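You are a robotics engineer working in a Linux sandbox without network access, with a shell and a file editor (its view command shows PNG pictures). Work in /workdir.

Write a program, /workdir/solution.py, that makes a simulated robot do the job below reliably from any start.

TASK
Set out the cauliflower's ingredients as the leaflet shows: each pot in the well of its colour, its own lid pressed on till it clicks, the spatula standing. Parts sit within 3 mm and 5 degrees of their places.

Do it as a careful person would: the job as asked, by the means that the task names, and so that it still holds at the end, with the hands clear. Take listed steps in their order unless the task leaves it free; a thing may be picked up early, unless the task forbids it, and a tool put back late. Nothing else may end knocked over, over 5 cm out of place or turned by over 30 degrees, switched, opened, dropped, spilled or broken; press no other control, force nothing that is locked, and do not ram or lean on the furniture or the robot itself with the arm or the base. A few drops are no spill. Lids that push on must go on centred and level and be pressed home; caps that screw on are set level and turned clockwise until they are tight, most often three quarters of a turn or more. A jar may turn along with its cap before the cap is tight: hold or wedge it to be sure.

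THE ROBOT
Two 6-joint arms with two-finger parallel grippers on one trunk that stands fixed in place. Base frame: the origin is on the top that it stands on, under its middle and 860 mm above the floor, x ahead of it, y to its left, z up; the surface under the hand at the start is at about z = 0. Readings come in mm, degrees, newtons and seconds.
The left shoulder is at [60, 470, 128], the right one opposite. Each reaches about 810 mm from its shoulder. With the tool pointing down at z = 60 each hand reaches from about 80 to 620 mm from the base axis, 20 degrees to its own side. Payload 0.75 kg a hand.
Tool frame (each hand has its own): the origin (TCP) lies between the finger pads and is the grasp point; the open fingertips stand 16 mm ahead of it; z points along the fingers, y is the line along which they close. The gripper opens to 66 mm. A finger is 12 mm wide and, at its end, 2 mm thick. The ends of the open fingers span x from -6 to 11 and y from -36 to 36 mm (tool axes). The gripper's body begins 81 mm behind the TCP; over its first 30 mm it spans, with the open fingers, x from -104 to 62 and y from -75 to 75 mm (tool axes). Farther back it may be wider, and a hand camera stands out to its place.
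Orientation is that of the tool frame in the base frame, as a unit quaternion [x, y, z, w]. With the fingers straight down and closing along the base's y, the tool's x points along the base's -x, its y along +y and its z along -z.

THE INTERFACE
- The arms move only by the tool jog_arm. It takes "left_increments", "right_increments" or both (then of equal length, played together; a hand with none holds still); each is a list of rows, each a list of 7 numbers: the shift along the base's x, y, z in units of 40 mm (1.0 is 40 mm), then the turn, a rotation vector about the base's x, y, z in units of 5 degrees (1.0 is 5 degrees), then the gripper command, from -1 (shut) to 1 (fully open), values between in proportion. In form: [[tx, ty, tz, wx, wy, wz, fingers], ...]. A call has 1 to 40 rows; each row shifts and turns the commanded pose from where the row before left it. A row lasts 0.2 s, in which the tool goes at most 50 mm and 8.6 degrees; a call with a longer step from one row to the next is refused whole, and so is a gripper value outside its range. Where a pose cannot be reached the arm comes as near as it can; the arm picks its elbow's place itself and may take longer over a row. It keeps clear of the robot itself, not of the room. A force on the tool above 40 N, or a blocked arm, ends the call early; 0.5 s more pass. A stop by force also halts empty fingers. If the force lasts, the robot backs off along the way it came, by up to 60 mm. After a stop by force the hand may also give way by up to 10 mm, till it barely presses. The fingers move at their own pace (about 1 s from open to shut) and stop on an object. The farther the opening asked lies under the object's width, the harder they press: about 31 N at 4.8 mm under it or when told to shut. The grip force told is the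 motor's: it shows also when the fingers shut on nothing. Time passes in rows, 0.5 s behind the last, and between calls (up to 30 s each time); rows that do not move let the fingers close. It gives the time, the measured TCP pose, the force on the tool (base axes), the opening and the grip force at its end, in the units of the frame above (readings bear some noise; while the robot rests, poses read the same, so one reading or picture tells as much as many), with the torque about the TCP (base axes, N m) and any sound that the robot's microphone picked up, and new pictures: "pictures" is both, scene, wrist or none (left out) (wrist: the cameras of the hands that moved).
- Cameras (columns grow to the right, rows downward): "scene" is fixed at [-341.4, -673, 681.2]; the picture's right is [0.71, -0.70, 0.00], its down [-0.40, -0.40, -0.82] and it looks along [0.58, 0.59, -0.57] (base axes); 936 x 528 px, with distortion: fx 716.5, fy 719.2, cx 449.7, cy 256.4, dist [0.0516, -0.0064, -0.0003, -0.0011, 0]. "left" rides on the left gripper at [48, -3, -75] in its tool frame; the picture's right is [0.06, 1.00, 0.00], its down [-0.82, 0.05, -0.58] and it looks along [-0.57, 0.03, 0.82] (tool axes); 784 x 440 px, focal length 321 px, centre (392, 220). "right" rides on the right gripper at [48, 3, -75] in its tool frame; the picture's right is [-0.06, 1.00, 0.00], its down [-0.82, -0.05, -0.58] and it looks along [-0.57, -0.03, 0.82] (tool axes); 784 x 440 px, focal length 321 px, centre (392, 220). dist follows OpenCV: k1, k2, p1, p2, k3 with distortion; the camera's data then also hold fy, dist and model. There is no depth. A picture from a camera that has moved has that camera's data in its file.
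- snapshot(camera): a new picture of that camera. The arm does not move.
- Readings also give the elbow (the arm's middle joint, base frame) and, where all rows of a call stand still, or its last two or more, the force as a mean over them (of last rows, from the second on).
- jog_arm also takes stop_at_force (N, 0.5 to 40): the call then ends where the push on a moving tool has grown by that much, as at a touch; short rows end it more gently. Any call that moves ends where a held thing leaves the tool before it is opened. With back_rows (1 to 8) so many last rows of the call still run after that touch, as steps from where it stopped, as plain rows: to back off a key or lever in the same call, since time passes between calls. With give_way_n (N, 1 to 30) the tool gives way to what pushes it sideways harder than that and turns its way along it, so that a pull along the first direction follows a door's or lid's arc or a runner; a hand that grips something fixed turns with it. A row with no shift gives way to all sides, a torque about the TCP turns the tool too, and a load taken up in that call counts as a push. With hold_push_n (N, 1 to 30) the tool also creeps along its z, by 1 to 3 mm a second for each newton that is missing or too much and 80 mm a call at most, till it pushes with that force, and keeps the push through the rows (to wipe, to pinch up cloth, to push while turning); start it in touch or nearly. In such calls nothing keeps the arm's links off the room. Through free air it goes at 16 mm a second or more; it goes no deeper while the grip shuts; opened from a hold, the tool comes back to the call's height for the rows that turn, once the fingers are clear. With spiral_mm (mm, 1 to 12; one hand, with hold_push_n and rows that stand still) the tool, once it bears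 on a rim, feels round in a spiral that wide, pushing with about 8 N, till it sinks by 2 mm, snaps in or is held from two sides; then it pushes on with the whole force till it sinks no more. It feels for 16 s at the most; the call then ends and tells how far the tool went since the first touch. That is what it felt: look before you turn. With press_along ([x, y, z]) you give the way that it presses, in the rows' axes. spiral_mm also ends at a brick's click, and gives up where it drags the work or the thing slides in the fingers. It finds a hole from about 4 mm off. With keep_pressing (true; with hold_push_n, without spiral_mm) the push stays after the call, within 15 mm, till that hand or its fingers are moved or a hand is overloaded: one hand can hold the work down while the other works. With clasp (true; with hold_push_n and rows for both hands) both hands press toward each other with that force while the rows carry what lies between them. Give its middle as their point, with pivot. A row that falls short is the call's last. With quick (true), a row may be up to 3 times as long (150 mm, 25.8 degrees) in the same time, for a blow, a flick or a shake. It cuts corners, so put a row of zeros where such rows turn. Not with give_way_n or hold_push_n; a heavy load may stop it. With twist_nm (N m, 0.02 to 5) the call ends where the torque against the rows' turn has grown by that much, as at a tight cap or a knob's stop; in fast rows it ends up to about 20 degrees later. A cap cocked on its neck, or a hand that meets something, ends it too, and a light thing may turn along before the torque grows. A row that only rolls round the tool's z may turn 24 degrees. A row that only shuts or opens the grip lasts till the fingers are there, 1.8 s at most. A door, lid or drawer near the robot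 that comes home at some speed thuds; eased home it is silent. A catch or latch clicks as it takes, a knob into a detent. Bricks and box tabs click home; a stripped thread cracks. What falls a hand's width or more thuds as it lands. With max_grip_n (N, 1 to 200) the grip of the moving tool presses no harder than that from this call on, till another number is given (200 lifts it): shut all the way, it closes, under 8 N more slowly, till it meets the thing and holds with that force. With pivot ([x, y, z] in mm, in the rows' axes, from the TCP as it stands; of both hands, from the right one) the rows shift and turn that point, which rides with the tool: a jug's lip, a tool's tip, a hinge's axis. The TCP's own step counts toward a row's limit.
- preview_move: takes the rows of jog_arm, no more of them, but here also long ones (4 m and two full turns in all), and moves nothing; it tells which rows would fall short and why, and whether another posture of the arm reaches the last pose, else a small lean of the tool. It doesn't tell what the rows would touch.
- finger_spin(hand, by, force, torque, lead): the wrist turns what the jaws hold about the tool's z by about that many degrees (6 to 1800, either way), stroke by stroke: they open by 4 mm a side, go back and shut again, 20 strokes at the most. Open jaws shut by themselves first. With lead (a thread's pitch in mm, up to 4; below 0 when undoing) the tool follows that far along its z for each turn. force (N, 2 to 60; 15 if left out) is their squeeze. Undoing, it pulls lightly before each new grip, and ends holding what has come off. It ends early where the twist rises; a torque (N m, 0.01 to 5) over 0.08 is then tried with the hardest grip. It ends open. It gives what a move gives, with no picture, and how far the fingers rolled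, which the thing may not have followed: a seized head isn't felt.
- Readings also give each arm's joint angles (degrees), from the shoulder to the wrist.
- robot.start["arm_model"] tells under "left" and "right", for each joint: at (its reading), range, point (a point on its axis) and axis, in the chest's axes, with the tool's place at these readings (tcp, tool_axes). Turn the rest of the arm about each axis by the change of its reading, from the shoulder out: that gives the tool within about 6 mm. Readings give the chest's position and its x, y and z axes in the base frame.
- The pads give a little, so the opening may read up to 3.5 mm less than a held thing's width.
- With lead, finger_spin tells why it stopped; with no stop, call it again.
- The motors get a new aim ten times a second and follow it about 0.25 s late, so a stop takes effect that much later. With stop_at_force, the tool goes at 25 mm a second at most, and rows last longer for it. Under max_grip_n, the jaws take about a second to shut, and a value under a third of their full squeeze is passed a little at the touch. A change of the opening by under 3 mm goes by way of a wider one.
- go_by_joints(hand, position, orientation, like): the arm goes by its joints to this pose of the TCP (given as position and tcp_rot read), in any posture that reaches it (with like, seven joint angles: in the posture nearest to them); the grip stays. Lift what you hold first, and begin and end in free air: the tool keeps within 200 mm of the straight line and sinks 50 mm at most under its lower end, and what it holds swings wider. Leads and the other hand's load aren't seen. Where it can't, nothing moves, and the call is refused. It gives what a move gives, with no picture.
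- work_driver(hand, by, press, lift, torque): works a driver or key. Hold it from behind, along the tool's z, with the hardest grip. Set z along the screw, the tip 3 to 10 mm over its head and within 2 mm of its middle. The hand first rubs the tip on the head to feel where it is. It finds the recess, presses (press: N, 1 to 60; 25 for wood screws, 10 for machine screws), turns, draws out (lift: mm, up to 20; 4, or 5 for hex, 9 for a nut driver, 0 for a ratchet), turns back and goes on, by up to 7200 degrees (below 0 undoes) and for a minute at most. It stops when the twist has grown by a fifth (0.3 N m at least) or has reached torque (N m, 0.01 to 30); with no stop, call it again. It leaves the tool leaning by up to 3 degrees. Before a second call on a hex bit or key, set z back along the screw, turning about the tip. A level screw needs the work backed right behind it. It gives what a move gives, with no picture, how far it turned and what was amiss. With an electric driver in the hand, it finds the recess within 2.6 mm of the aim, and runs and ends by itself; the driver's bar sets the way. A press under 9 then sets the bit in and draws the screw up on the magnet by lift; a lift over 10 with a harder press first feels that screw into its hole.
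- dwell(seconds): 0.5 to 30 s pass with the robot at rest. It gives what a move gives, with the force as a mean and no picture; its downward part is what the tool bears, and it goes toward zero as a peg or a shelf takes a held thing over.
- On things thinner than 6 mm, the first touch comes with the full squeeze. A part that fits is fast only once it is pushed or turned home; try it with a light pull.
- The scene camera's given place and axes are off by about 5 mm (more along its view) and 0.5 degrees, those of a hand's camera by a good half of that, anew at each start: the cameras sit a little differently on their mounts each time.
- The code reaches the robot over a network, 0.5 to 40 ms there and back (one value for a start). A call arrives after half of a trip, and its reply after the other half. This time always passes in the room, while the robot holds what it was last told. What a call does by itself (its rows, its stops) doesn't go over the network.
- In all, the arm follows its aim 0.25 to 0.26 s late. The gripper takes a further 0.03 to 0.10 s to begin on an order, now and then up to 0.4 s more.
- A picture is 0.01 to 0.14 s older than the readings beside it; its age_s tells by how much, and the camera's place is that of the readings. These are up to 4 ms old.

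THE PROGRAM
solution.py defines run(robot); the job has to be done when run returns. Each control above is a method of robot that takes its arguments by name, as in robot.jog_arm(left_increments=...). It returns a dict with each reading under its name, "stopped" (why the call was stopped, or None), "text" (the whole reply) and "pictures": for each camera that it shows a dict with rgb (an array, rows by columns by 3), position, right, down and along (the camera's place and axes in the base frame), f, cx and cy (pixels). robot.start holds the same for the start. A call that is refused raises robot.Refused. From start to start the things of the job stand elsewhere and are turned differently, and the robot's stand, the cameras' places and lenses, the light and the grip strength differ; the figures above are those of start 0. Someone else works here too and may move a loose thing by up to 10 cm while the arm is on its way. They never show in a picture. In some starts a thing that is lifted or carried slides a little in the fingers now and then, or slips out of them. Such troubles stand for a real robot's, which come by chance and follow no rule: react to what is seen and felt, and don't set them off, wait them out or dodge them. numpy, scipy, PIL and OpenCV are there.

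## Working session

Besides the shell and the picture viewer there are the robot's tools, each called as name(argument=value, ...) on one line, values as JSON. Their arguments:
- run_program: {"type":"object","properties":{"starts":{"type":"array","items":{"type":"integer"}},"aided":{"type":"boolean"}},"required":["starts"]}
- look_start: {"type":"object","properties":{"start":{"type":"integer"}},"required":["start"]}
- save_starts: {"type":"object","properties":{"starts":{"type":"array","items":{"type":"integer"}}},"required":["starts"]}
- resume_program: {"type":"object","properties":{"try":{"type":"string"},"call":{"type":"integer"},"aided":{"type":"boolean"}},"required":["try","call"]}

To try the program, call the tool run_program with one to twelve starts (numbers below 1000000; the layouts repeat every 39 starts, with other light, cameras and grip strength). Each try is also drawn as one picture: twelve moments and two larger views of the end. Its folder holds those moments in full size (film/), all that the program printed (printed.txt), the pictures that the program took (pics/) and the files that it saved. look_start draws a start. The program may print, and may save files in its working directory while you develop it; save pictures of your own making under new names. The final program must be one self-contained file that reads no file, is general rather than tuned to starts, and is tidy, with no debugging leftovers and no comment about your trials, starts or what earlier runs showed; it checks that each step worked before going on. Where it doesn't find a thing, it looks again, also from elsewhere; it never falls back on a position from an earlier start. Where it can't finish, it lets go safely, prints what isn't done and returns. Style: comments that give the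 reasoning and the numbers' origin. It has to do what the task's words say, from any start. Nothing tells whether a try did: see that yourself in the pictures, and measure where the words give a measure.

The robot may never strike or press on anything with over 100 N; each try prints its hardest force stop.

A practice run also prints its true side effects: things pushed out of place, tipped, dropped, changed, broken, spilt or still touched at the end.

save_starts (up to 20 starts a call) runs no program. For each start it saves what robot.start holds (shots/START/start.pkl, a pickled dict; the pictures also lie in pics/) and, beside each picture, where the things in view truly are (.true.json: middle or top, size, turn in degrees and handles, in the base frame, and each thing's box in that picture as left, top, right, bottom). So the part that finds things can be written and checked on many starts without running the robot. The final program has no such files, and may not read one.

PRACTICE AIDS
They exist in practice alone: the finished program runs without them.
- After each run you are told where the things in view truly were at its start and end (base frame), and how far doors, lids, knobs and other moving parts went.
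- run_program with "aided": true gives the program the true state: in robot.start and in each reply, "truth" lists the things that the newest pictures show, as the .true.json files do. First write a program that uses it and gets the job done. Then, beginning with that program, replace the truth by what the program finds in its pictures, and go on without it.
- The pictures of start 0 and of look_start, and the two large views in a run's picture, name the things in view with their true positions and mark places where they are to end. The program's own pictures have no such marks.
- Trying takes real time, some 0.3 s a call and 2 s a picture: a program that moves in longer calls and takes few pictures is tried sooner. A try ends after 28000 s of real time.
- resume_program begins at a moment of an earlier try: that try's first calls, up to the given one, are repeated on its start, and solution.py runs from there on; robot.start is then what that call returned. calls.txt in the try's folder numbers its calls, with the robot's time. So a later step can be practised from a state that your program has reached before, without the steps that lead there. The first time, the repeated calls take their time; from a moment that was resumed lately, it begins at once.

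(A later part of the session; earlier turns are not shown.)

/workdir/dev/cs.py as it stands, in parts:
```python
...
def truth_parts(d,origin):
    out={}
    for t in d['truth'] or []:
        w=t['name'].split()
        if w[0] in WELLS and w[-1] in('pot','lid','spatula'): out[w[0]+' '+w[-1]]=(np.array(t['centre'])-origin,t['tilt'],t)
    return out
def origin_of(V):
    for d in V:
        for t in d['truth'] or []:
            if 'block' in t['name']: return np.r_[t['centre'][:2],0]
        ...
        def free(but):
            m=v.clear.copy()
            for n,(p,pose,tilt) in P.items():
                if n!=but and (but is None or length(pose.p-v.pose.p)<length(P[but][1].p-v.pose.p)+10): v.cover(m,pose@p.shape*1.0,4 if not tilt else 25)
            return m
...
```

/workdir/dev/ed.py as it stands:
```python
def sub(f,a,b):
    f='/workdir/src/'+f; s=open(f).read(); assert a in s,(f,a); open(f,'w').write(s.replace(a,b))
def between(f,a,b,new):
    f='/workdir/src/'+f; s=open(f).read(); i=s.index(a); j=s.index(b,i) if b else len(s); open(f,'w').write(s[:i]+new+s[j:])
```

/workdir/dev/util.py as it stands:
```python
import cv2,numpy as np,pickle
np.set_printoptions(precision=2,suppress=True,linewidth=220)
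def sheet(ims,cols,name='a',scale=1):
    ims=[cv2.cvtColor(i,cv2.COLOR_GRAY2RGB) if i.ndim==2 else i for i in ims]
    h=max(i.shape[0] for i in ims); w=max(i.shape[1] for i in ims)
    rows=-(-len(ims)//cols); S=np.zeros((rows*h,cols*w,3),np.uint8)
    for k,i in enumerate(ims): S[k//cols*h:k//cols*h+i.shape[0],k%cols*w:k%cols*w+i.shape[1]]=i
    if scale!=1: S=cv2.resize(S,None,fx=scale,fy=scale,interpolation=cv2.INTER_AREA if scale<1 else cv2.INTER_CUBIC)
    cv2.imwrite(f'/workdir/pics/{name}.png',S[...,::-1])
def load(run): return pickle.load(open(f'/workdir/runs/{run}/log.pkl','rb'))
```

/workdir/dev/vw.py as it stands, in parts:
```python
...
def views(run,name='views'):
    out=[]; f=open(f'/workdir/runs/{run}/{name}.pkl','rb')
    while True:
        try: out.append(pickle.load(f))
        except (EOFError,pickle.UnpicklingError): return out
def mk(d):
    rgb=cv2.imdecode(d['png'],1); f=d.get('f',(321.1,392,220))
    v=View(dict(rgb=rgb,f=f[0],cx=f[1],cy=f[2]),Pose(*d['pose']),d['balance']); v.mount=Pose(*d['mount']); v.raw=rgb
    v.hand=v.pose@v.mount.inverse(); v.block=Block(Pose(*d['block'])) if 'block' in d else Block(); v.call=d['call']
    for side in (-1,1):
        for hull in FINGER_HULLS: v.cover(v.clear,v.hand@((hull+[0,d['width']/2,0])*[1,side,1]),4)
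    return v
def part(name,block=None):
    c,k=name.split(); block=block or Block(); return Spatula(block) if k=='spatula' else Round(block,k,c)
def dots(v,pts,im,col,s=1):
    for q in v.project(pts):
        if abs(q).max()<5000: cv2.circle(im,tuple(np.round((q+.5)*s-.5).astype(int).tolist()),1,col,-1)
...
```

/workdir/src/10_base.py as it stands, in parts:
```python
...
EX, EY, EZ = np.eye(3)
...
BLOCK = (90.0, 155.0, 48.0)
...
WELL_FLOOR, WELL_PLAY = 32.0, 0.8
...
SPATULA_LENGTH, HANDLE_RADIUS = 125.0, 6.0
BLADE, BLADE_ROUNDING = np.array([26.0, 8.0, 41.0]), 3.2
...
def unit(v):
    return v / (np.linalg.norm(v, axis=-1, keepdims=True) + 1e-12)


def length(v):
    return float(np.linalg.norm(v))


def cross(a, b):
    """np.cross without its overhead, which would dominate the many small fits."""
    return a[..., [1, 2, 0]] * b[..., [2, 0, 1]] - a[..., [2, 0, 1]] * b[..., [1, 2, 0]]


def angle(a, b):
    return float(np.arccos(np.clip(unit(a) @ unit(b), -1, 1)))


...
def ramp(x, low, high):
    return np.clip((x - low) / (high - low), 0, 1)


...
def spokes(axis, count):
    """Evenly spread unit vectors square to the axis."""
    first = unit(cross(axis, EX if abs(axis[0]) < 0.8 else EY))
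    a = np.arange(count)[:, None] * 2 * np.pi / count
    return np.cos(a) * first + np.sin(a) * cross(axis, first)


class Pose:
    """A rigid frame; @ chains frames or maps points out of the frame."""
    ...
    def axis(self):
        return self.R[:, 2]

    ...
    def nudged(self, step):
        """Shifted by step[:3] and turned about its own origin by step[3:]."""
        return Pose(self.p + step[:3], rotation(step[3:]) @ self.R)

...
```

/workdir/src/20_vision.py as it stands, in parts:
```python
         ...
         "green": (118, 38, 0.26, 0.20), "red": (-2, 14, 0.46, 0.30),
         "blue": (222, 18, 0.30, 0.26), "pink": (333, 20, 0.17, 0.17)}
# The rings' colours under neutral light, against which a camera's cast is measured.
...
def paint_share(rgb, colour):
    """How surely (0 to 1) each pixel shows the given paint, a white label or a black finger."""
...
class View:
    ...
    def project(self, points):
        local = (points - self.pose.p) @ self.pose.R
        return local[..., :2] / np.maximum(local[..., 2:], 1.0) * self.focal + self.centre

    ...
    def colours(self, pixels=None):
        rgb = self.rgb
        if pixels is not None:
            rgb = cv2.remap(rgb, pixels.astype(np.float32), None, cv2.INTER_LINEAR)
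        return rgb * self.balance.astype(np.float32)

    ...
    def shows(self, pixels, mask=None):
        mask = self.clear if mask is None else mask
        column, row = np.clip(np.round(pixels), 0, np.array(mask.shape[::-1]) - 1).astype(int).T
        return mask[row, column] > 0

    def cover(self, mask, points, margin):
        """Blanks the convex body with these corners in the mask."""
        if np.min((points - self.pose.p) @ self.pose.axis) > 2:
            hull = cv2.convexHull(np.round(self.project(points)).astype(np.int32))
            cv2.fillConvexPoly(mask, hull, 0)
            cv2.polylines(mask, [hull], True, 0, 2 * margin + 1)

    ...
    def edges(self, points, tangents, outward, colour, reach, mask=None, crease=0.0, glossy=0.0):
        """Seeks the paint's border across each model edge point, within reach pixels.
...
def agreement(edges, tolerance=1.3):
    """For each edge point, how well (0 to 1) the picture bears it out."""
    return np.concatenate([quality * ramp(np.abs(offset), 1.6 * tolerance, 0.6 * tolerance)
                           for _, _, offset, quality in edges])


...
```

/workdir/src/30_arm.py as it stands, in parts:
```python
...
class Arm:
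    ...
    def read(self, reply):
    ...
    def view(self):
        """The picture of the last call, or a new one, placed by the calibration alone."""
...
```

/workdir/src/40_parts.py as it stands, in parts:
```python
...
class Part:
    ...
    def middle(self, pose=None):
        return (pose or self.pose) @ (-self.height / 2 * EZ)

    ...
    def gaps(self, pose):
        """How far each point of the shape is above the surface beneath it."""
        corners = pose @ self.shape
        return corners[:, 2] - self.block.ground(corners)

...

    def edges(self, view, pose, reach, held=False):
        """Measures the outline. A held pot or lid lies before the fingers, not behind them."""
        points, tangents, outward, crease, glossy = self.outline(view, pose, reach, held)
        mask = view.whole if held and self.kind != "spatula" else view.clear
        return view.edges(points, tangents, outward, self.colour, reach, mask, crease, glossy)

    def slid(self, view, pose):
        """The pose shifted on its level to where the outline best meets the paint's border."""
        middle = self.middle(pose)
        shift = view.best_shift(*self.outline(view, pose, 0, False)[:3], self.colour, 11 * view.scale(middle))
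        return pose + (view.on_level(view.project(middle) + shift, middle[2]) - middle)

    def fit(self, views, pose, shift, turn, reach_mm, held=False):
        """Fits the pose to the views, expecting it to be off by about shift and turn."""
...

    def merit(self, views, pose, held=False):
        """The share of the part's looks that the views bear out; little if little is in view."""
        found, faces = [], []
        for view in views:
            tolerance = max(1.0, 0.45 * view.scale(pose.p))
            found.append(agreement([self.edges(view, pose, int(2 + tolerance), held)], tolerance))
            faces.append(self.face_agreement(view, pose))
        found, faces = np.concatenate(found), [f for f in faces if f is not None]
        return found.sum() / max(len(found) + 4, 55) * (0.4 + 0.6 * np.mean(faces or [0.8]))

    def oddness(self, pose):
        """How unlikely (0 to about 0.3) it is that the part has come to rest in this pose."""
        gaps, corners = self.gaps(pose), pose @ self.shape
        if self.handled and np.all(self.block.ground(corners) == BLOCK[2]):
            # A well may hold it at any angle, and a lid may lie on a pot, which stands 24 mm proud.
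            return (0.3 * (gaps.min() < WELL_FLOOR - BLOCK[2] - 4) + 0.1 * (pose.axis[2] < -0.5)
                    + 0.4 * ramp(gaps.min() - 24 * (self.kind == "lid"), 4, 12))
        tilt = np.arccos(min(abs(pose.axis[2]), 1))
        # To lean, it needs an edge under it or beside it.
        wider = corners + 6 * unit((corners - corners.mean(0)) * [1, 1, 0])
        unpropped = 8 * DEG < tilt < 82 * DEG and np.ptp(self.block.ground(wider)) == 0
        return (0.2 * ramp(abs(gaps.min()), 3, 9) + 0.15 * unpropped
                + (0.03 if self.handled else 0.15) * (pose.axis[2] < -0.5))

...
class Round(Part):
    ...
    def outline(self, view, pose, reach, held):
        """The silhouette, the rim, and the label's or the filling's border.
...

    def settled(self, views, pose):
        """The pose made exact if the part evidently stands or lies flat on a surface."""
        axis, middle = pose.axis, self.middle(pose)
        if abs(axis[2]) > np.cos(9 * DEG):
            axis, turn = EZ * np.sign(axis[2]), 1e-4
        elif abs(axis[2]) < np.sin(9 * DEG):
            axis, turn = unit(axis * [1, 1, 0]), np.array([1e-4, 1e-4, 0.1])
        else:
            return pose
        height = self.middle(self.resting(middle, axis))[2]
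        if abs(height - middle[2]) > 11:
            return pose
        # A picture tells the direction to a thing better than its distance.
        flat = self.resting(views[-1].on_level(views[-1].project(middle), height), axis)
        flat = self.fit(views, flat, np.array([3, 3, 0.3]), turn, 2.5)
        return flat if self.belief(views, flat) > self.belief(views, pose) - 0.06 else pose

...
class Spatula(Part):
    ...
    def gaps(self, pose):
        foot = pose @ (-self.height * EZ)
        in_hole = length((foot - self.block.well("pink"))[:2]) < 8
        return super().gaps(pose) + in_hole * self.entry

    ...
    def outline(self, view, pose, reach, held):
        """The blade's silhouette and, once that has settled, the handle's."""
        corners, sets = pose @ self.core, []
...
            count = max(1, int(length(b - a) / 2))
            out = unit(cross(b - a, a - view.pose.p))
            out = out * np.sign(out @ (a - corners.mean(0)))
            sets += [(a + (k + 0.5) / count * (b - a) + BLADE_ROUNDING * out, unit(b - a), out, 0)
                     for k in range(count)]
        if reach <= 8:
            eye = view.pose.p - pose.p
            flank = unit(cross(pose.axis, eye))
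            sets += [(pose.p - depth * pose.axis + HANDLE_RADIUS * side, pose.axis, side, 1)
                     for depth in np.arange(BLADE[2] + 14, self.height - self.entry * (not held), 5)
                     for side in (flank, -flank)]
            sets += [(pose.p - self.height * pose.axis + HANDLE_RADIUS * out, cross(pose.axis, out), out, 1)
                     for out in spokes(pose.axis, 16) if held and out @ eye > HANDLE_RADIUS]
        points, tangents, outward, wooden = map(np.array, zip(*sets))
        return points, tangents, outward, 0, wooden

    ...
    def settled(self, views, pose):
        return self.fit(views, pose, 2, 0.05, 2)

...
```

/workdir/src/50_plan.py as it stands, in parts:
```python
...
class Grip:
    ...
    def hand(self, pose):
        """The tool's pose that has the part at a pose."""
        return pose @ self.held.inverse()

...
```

View /workdir/pics/a.png

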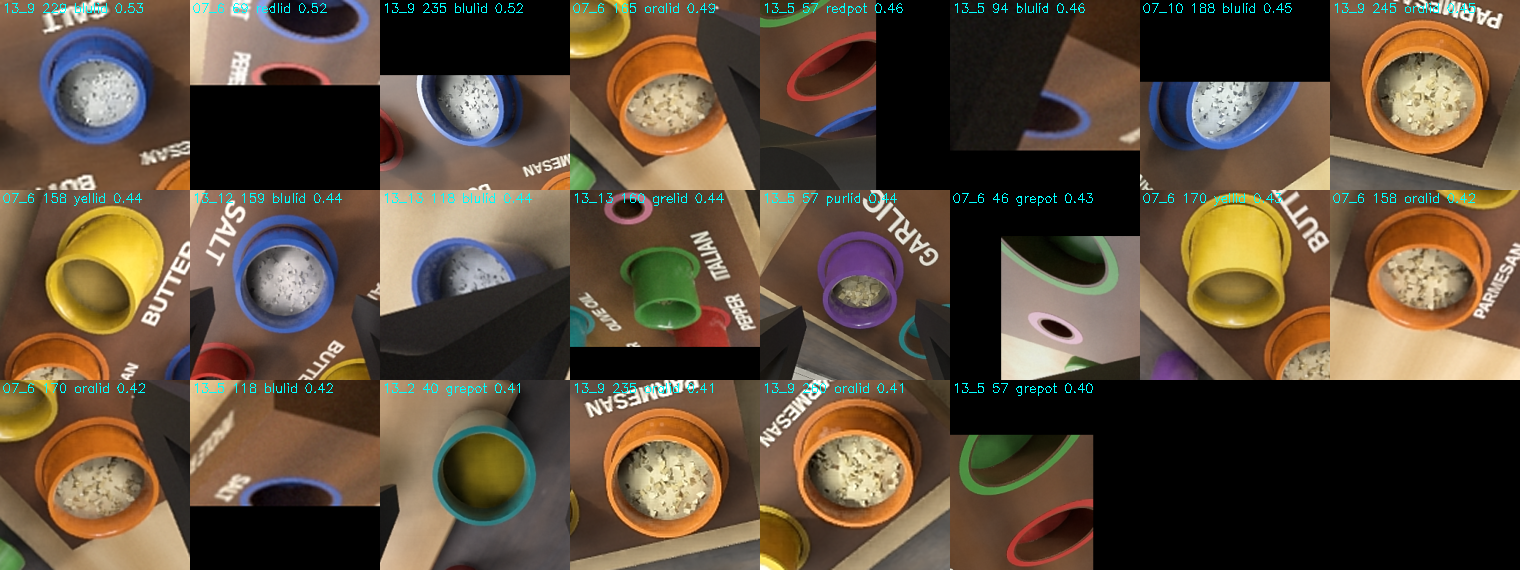

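```bash
cd /workdir; for r in 2 5 9 12 13; do echo == $r; grep " hold " runs/013_start$r/notes.txt | python3 -c "
import sys,re,numpy as np
for l in sys.stdin:
    V=re.findall(r'\[([-\d. e]+)\]',l.split(']',1)[1]); m=np.array(V[1].split(),float); a=float(l.split()[-2]); me=float(l.split()[3])
    if np.linalg.norm(m)>2.5 or a>3 or me<.5: print(l.strip()[:120])
" | head -8; done; grep -h -B3 -A4 "left the tool\|leaves" runs/013_start13/notes.txt | cut -c1-170 | head -30; grep -h ">>" runs/013_*/notes.txt | cut -d'>' -f3 | sed 's/[0-9]\+/N/g' | sort | uniq -c | sort -rn | head -12
```

```text
== 2
[105 285s] hold 0.54 [1.23 0.73 1.12] moved [-0.79 0.72 3.95] 6.75 33.00
[114 299s] hold 0.79 [ 3.48 1.12 -4.95] moved [ 2.24 0.39 -6.06] 10.97 33.40
== 5
[305 704s] hold 0.81 [ 3.49 -0.54 2.54] moved [ 1.23 -0.73 -2.92] 8.48 33.80
[314 716s] hold 0.79 [ 3.79 -0.57 -1.87] moved [ 0.3 -0.02 -4.41] 1.47 33.50
[320 725s] hold 0.80 [ 4.28 -0.21 -6.55] moved [ 0.49 0.36 -4.68] 2.97 32.90
[372 825s] hold 0.77 [ 6.46 -0.48 1.94] moved [ 3.24 -0.66 -4.4 ] 12.75 33.80
[387 846s] hold 0.85 [ 7.77 -0.57 -0.78] moved [ 1.46 -0.27 -2.81] 3.87 33.50
== 9
[144 353s] hold 0.38 [-3.17 -0.68 -5.1 ] moved [ 0.48 -0.72 -0.41] 2.41 42.50
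[395 921s] hold 0.70 [2.56 0.1 6.2 ] moved [-0.43 0.04 0.39] 5.15 33.20
== 12
[274 620s] hold 0.54 [-1.75 -0.24 8.11] moved [-0.63 -0.23 1.33] 3.05 33.30
== 13
[108 293s] hold 0.60 [ 3.21 0.24 -0.55] moved [-0.14 0.22 1.52] 3.25 53.20
[232 545s] hold 0.81 [ 3.73 -0.3 3.2 ] moved [ 0.4 -0.39 -1.35] 3.07 43.40
[267 595s] hold 0.07 [-1.04 -2.72 0.18] moved [-4.69 -2.68 -2.31] 9.70 39.90
[317 689s] hold 0.81 [ 2.67 -0.32 3. ] moved [-0.03 -0.28 -1.07] 3.18 43.50
[44 130s] at grasp [ 1.17 -1.66 0.79] [ 0.24 -0.09 0.26]
[46 132s] at grasp [1.77 0.38 0.24] [ 0.15 0.05 -0.04]
[47 133s] gripped 43.40 27.50 [-0.81 1.08 0.12]
[48 136s] >> ['stopped in row 11 (left hand): the held thing left the tool; the commanded pose is now the']
[48 136s] TROUBLE the left arm was stopped: stopped in row 11 (left hand): the held thing left the tool; the commanded pose is now the measured one
[53 142s] found teal pot 0.44 [-172.99 184.29 14.88] [-0.24 0.32 0.92]
[53 142s] found teal lid 0.65 [-171.73 -311.02 7.94] [-0. 0. 1.]
[54 145s] locate teal pot 0 1 None
[55 147s] found teal pot 0.72 [-178.16 192.36 19.98] [-0. 0. 1.]
--
[198 491s] lower 0 10N [0.35 1.1 1.81] [-0.29 -0.29] [-0.2 -0.9 19.9]
[199 492s] lower 0 15N [0.39 0.87 1.11] [-0.22 -0.25] [ 0.3 2. 22.6]
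[200 493s] >> ['heard: snap']
[201 495s] >> ['stopped in row 6 (right hand): the held thing left the tool; the commanded pose is now the']
[201 495s] TROUBLE the right arm was stopped: stopped in row 6 (right hand): the held thing left the tool; the commanded pose is now the measured one
[207 509s] found yellow lid 0.77 [48.33 31.72 74.02] [-0.01 0.01 1. ]
[208 511s] locate yellow lid 0.76 2 [48.29 31.89 74.16] [0. 0. 1.]
[208 511s] plan yellow lid left 0.00 [50.77 29.46 88.67] [-0. -0. -1.] [50.47 29.53 88.5 ] [-0. 0. -1.] True
[209 513s] hover yellow lid 0.64 [ 0.23 0.04 -0.1 ] [0. 0. 1.]
     36  ['heard: snap']
     16  ['right hand out of reach, approached as far as the arm can: row N (row N: the arm would mee']
      6  ['heard: pop']
      1  ['stopped in row N (right hand): the held thing left the tool; the commanded pose is now the']
      1  ['stopped in row N (left hand): the held thing left the tool; the commanded pose is now the']
      1  ['heard: pop', 'stopped in row N (right hand): the force on the tool passed its limit at N N (the reading']
```

```bash
cd /workdir; n() { awk -v a=$2 -v b=$3 '{c=substr($1,2)+0} c>=a && c<=b' runs/$1/notes.txt | cut -c1-150; }; n 013_start2 98 122; python3 dev/vw.py 013_start2 101,105,114,121 2 0.9
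```

```text
[99 266s] check green pot 0.58 0.89 1.51 [-0.24 0.66 -0.87] [-0.88 1.23]
[100 270s] locate red pot 0.60 3 [156.99 275.84 20.05] [0. 0. 1.]
[100 270s] plan red pot left 0.00 [159.76 274.69 38.05] [-0. -0. -1.] [-39.22 -6.9 70. ] [-0. 0. -1.] True
[101 274s] hover red pot 0.74 [0.11 0.27 0.25] [-0. 0. 1.]
[102 275s] settle [-0.59 -0.09 -1.25]
[103 277s] at grasp [-0.38 -0.27 -0.48] [0.01 0.1 0.03]
[104 278s] gripped 33.00 32.70 [ 0.74 -0.8 0.83]
[105 285s] hold 0.54 [1.23 0.73 1.12] moved [-0.79 0.72 3.95] 6.75 33.00
[106 287s] settle [-0. 1. -0.04]
[107 288s] settle [-0.09 1.12 1.62]
[108 290s] settle [-0.54 2.4 -1.03]
[109 291s] lower 9 2N [ 0.35 -1.34 10.78] [-0.44 0.19] [0.7 1.8 6.3]
[110 293s] lower 0 3N [ 1. -2.43 10.1 ] [-0.11 0.99] [-0.3 3.5 17. ]
[111 294s] lower 0 8N [ 1.74 -2.23 9.14] [-0.21 0.95] [ 0.7 3.3 19.5]
[112 296s] lower 0 13N [ 2.72 -2.04 7.14] [-0.25 0.74] [ 0.1 2. 24.5]
[114 299s] hold 0.79 [ 3.48 1.12 -4.95] moved [ 2.24 0.39 -6.06] 10.97 33.40
[115 301s] settle [ 1.32 -1.08 -1.85]
[116 303s] settle [ 1.75 -0.47 1.91]
[117 304s] settle [ 0.24 0.4 -0.02]
[118 306s] lower 9 2N [-0.32 0.81 6.27] [ 0.02 -0.29] [ 0.3 -0.9 0.8]
[119 307s] lower 0 3N [-0.49 -0.22 -0.72] [-0.16 -0.28] [ 1. -0.6 8.5]
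[122 311s] check red pot 0.70 0.97 1.62 [-0.74 -0.19 -0.83] [-1.44 0.75]
```

View /workdir/pics/a.png

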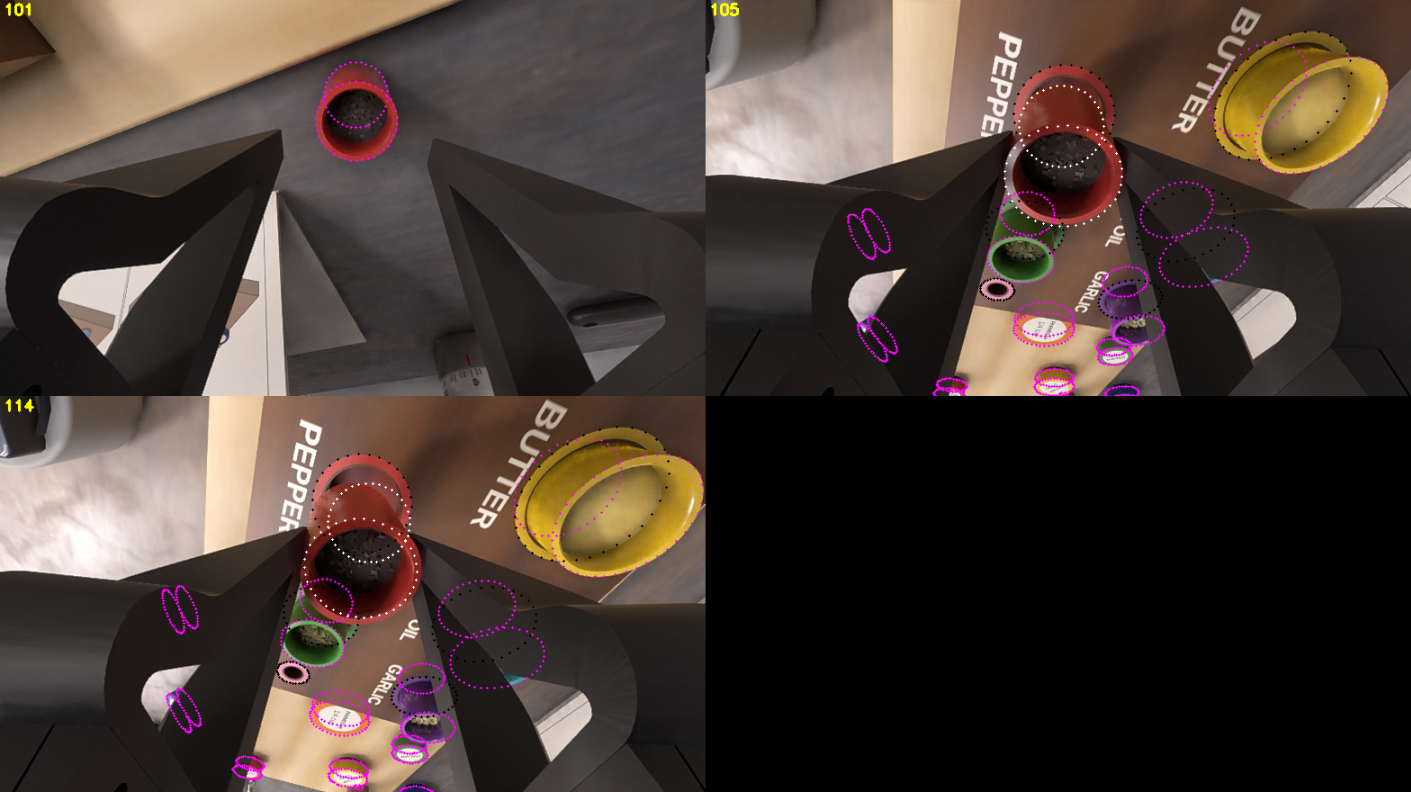

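```bash
cd /workdir; python3 - <<'E'
import sys; sys.path.insert(0,'dev')
from ed import *
sub('40_parts.py','''    def merit(self, views, pose, held=False):''','''    def fit_held(self, view, held):
        """Merit and pose of the part in the fingers, from a view placed in the tool frame.

        Between parallel pads it can slide along x and z and turn about y, and little else. It
        rarely does, so the farther a fit strays from what was expected, the better it must be.
        """
        tries = []
        for slide, turn, handicap in ((0.8, 0.015, 0), (2.5, 0.08, 0.04), (6, 0.3, 0.1)):
            for tipped in (0, -turn, turn) if handicap > 0.05 else (0,):
                pose = self.fit([view], held.nudged(np.array([0, 0, 0, 0, tipped, 0])),
                                np.array([slide, 0.5, slide]), np.array([0.02, turn, 0.02]),
                                1 + slide, held=True)
                tries.append((self.merit([view], pose, held=True) - handicap, pose))
        return max(tries, key=lambda t: t[0])

    def merit(self, views, pose, held=False):''')
sub('40_parts.py','''            # A well may hold it at any angle, and a lid may lie on a pot, which stands 24 mm proud.
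            return (0.3 * (gaps.min() < WELL_FLOOR - BLOCK[2] - 4) + 0.1 * (pose.axis[2] < -0.5)
                    + 0.4 * ramp(gaps.min() - 24 * (self.kind == "lid"), 4, 12))
''','''            # A well may hold it at any angle. A lid may lie on a pot, which stands 24 mm proud;
            # but a bare pot with its pale filling also looks a little like a lid.
            is_lid = self.kind == "lid"
            return (0.3 * (gaps.min() < WELL_FLOOR - BLOCK[2] - 4) + 0.1 * (pose.axis[2] < -0.5)
                    + 0.4 * ramp(gaps.min() - 24 * is_lid, 4, 12) + 0.12 * is_lid)
''')
sub('40_parts.py','(0.03 if self.handled else 0.15) * (pose.axis[2] < -0.5))','(0.03 if self.handled and self.kind == "lid" else 0.15) * (pose.axis[2] < -0.5))')
E
cat > dev/hb.py <<'E'
import sys; sys.path.insert(0,'/workdir/dev')
from vw import *
from cs import truth_parts, origin_of
rows=[]
for run in sys.argv[1:]:
    V=views(run); o=origin_of(V); last=None
    for d in V:
        first=d['held'] and not last; last=d['held']
        if not first: continue
        v=mk(d); n=d['held'][0]; p=part(n); T=truth_parts(d,o); held=Pose(*d['held'][1:]); hand=v.hand
        old=max(((p.merit([v],q,held=True),q) for s,t,r in((2,.08,2.5),(5,.25,7)) for q in [p.fit([v],hand@held,s,t,r,held=True)]),key=lambda t:t[0])
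        v.pose=v.mount; m,q=p.fit_held(v,held); new=(m,hand@q)
        if n not in T: continue
        e=lambda q:np.r_[hand.R.T@(p.middle(q)-T[n][0]),np.degrees(angle(q.axis,EZ))-T[n][1]]
        rows.append((run,d['call'],n,old[0],new[0],e(hand@held),e(old[1]),e(new[1])))
for k in('pot','lid','spatula'):
    R=[r for r in rows if r[2].endswith(k)]
    for i,l in((5,'prior'),(6,'old'),(7,'new')):
        E=np.array([r[i] for r in R]); print(k,len(R),l,'mean',E.mean(0),'sd',E.std(0),'max',abs(E).max(0))
    print('   merit',np.percentile([r[4] for r in R],[0,10,50]))
for r in rows:
    if length(r[7][:3])>2 or abs(r[7][3])>2.5: print(r[:3],'%.2f %.2f'%r[3:5],*r[5:])
E
python3 dev/hb.py 013_start2 013_start5 013_start9 013_start12 013_start13
```

```text
pot 39 prior mean [-0.09  0.13  0.31 -0.02] sd [0.55 0.32 0.67 0.39] max [1.3  0.78 2.33 0.87]
pot 39 old mean [-0.1   0.15  0.33  0.32] sd [0.41 0.34 0.36 0.63] max [1.4  0.93 1.03 2.86]
pot 39 new mean [-0.11  0.15  0.34  0.23] sd [0.37 0.34 0.34 0.49] max [1.38 0.9  1.07 2.21]
   merit [0.55 0.6  0.69]
lid 40 prior mean [-0.03 -0.    0.25 -0.28] sd [0.49 0.45 0.73 0.63] max [0.98 1.07 2.11 1.82]
lid 40 old mean [ 0.01 -0.02  0.    0.15] sd [0.34 0.43 0.48 0.65] max [1.   1.21 1.03 1.26]
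lid 40 new mean [-0.   -0.02  0.01  0.08] sd [0.34 0.43 0.48 0.61] max [0.98 1.2  1.05 1.3 ]
   merit [0.53 0.79 0.84]
spatula 4 prior mean [-0.2   0.22  1.38 -0.22] sd [0.47 0.89 0.52 0.49] max [0.77 1.15 2.18 0.73]
spatula 4 old mean [-0.19 -0.02  0.8   0.01] sd [0.66 0.8  0.39 0.63] max [1.08 0.97 1.38 0.92]
spatula 4 new mean [-3.12 -0.17 -1.33  4.59] sd [2.59 1.22 2.07 4.65] max [ 5.93  2.25  4.48 10.83]
   merit [0.48 0.52 0.66]
('013_start2', 249, 'pink spatula') 0.62 0.72 [-0.77 -0.35  0.75 -0.73] [-0.12 -0.64  0.76 -0.72] [-5.93 -2.25 -1.88  7.29]
('013_start13', 524, 'pink spatula') 0.59 0.76 [ 0.21 -0.93  1.43  0.4 ] [ 0.77 -0.97  0.79  0.23] [-5.47  0.14 -4.48 10.83]
```

```bash
cd /workdir; cat > dev/d2.py <<'E'
import sys; sys.path.insert(0,'/workdir/dev')
from vw import *
ims=[]
for run,call in(('013_start2',249),('013_start13',524)):
    d=[x for x in views(run) if x['call']==call][0]; v=mk(d); p=part('pink spatula'); held=Pose(*d['held'][1:]); v.pose=v.mount
    m,q=p.fit_held(v,held); t=p.fit([v],held,np.array([.8,.5,.8]),.02,2,held=True); print(held.p,t.p,p.merit([v],t,True),q.p,m,held.axis,q.axis)
    for pose in(t,q):
        im=cv2.resize(v.raw,None,fx=2,fy=2,interpolation=cv2.INTER_CUBIC); e=p.edges(v,pose,3,True); a=agreement([e])
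        for x,g in zip(e[0],a): dots(v,x[None],im,(0,255,0) if g>.3 else (255,0,0),2)
        ims.append(im[60:620,600:980])
sheet(ims,4)
E
python3 dev/d2.py
```

```text
[ 2.05  0.02 -6.28] [ 2.59  0.28 -5.89] 0.6244342763982281 [ 5.78  0.83 -8.18] 0.7153397859056305 [ 0.  0. -1.] [ 0.14  0.05 -0.99]
[ 1.87 -0.01 -4.26] [ 2.05  0.22 -4.66] 0.5847681703921807 [ 7.44 -0.24 -9.14] 0.7580044252287833 [-0.  0. -1.] [ 0.18 -0.02 -0.98]
```

View /workdir/pics/a.png

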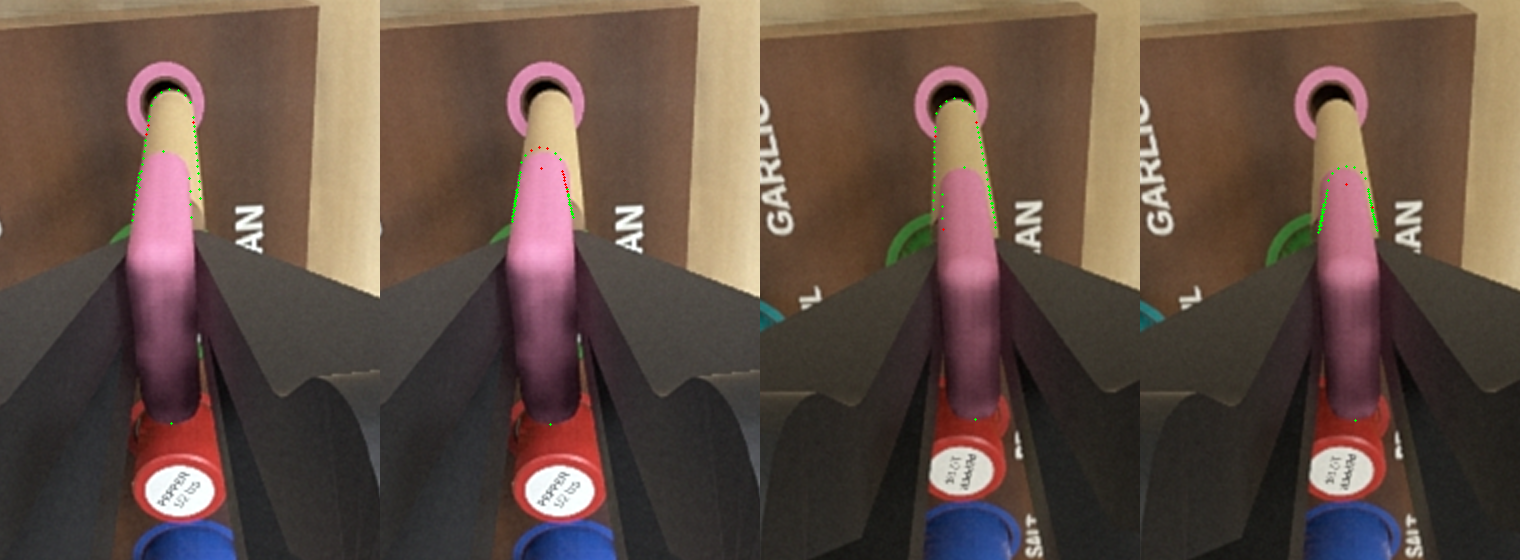

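```bash
cd /workdir; python3 - <<'E'
import sys; sys.path.insert(0,'dev')
from ed import *
sub('20_vision.py','''"pink": (333, 20, 0.17, 0.17)}''','''"pink": (333, 20, 0.17, 0.17),
         "wood": (40, 16, 0.2, 0.16)}''')
between('40_parts.py','''    def edges(self, view, pose, reach, held=False):
        """Measures the outline. A held''','    def slid(','''    def edges(self, view, pose, reach, held=False):
        """Measures the outline. A held part lies before the fingers, not behind them."""
        points, tangents, outward, crease, glossy = self.outline(view, pose, reach, held)
        return view.edges(points, tangents, outward, self.colour, reach,
                          view.whole if held else view.clear, crease, glossy)

''')
between('40_parts.py','''        """The blade's silhouette and''','''    def settled(self, views, pose):
        return self.fit''','''        """The blade's silhouette."""
        corners, sets = pose @ self.core, []
        hull = corners[cv2.convexHull(view.project(corners).astype(np.float32), returnPoints=False).ravel()]
        for a, b in zip(hull, np.roll(hull, -1, 0)):
            count = max(1, int(length(b - a) / 2))
            out = unit(cross(b - a, a - view.pose.p))
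            out = out * np.sign(out @ (a - corners.mean(0)))
            sets += [(a + (k + 0.5) / count * (b - a) + BLADE_ROUNDING * out, unit(b - a), out)
                     for k in range(count)]
        return (*map(np.array, zip(*sets)), 0, 0)

    def edges(self, view, pose, reach, held=False):
        """Measures the blade and, once that has settled, the handle where the blade leaves it free."""
        blade = super().edges(view, pose, reach, held)
        if reach > 8 and not held:
            return blade
        eye = view.pose.p - pose.p
        flank = unit(cross(pose.axis, eye))
        sets = [(pose.p - depth * pose.axis + HANDLE_RADIUS * side, pose.axis, side)
                for depth in np.arange(BLADE[2] + 4, self.height - self.entry * (not held), 5)
                for side in (flank, -flank)]
        sets += [(pose.p - self.height * pose.axis + HANDLE_RADIUS * out, cross(pose.axis, out), out)
                 for out in spokes(pose.axis, 32) if held and out @ eye > HANDLE_RADIUS]
        mask = view.clear.copy()
        view.cover(mask, pose @ self.shape[:8], 0)
        handle = view.edges(*map(np.array, zip(*sets)), "wood", reach, mask, glossy=1)
        return [np.concatenate(pair) for pair in zip(blade, handle)]

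    def face_agreement(self, view, pose):
        pixels = view.project(pose @ np.array([(x, 0, -z) for x in (-8, 0, 8) for z in (8, 20, 32)]))
        pixels = pixels[view.shows(pixels)]
        return paint_share(view.colours(pixels[None]), self.colour).mean() if len(pixels) else None

''')
s=open('dev/d2.py').read().replace("e=p.edges(v,pose,3,True)","e=tuple(p.edges(v,pose,3,True))"); open('dev/d2.py','w').write(s)
E
python3 dev/d2.py; python3 dev/hb.py 013_start2 013_start5 013_start12 013_start13 | grep -A4 spatula
```

```text
[ 2.05  0.02 -6.28] [ 2.51  0.39 -6.07] 0.7771552701880403 [ 2.61  0.41 -6.06] 0.7705786179303815 [ 0.  0. -1.] [ 0.    0.01 -1.  ]
[ 1.87 -0.01 -4.26] [ 2.4  -0.35 -5.21] 0.7199190731306145 [ 2.22 -0.33 -5.01] 0.7211107842455227 [-0.  0. -1.] [-0. -0. -1.]
spatula 4 prior mean [-0.2   0.22  1.38 -0.22] sd [0.47 0.89 0.52 0.49] max [0.77 1.15 2.18 0.73]
spatula 4 old mean [ 0.37 -0.01 -0.34  0.27] sd [1.13 0.78 1.23 0.67] max [2.31 1.02 2.17 1.15]
spatula 4 new mean [-0.15 -0.01  0.7   0.07] sd [0.54 0.79 0.24 0.45] max [0.78 1.02 0.96 0.62]
   merit [0.72 0.74 0.78]
```

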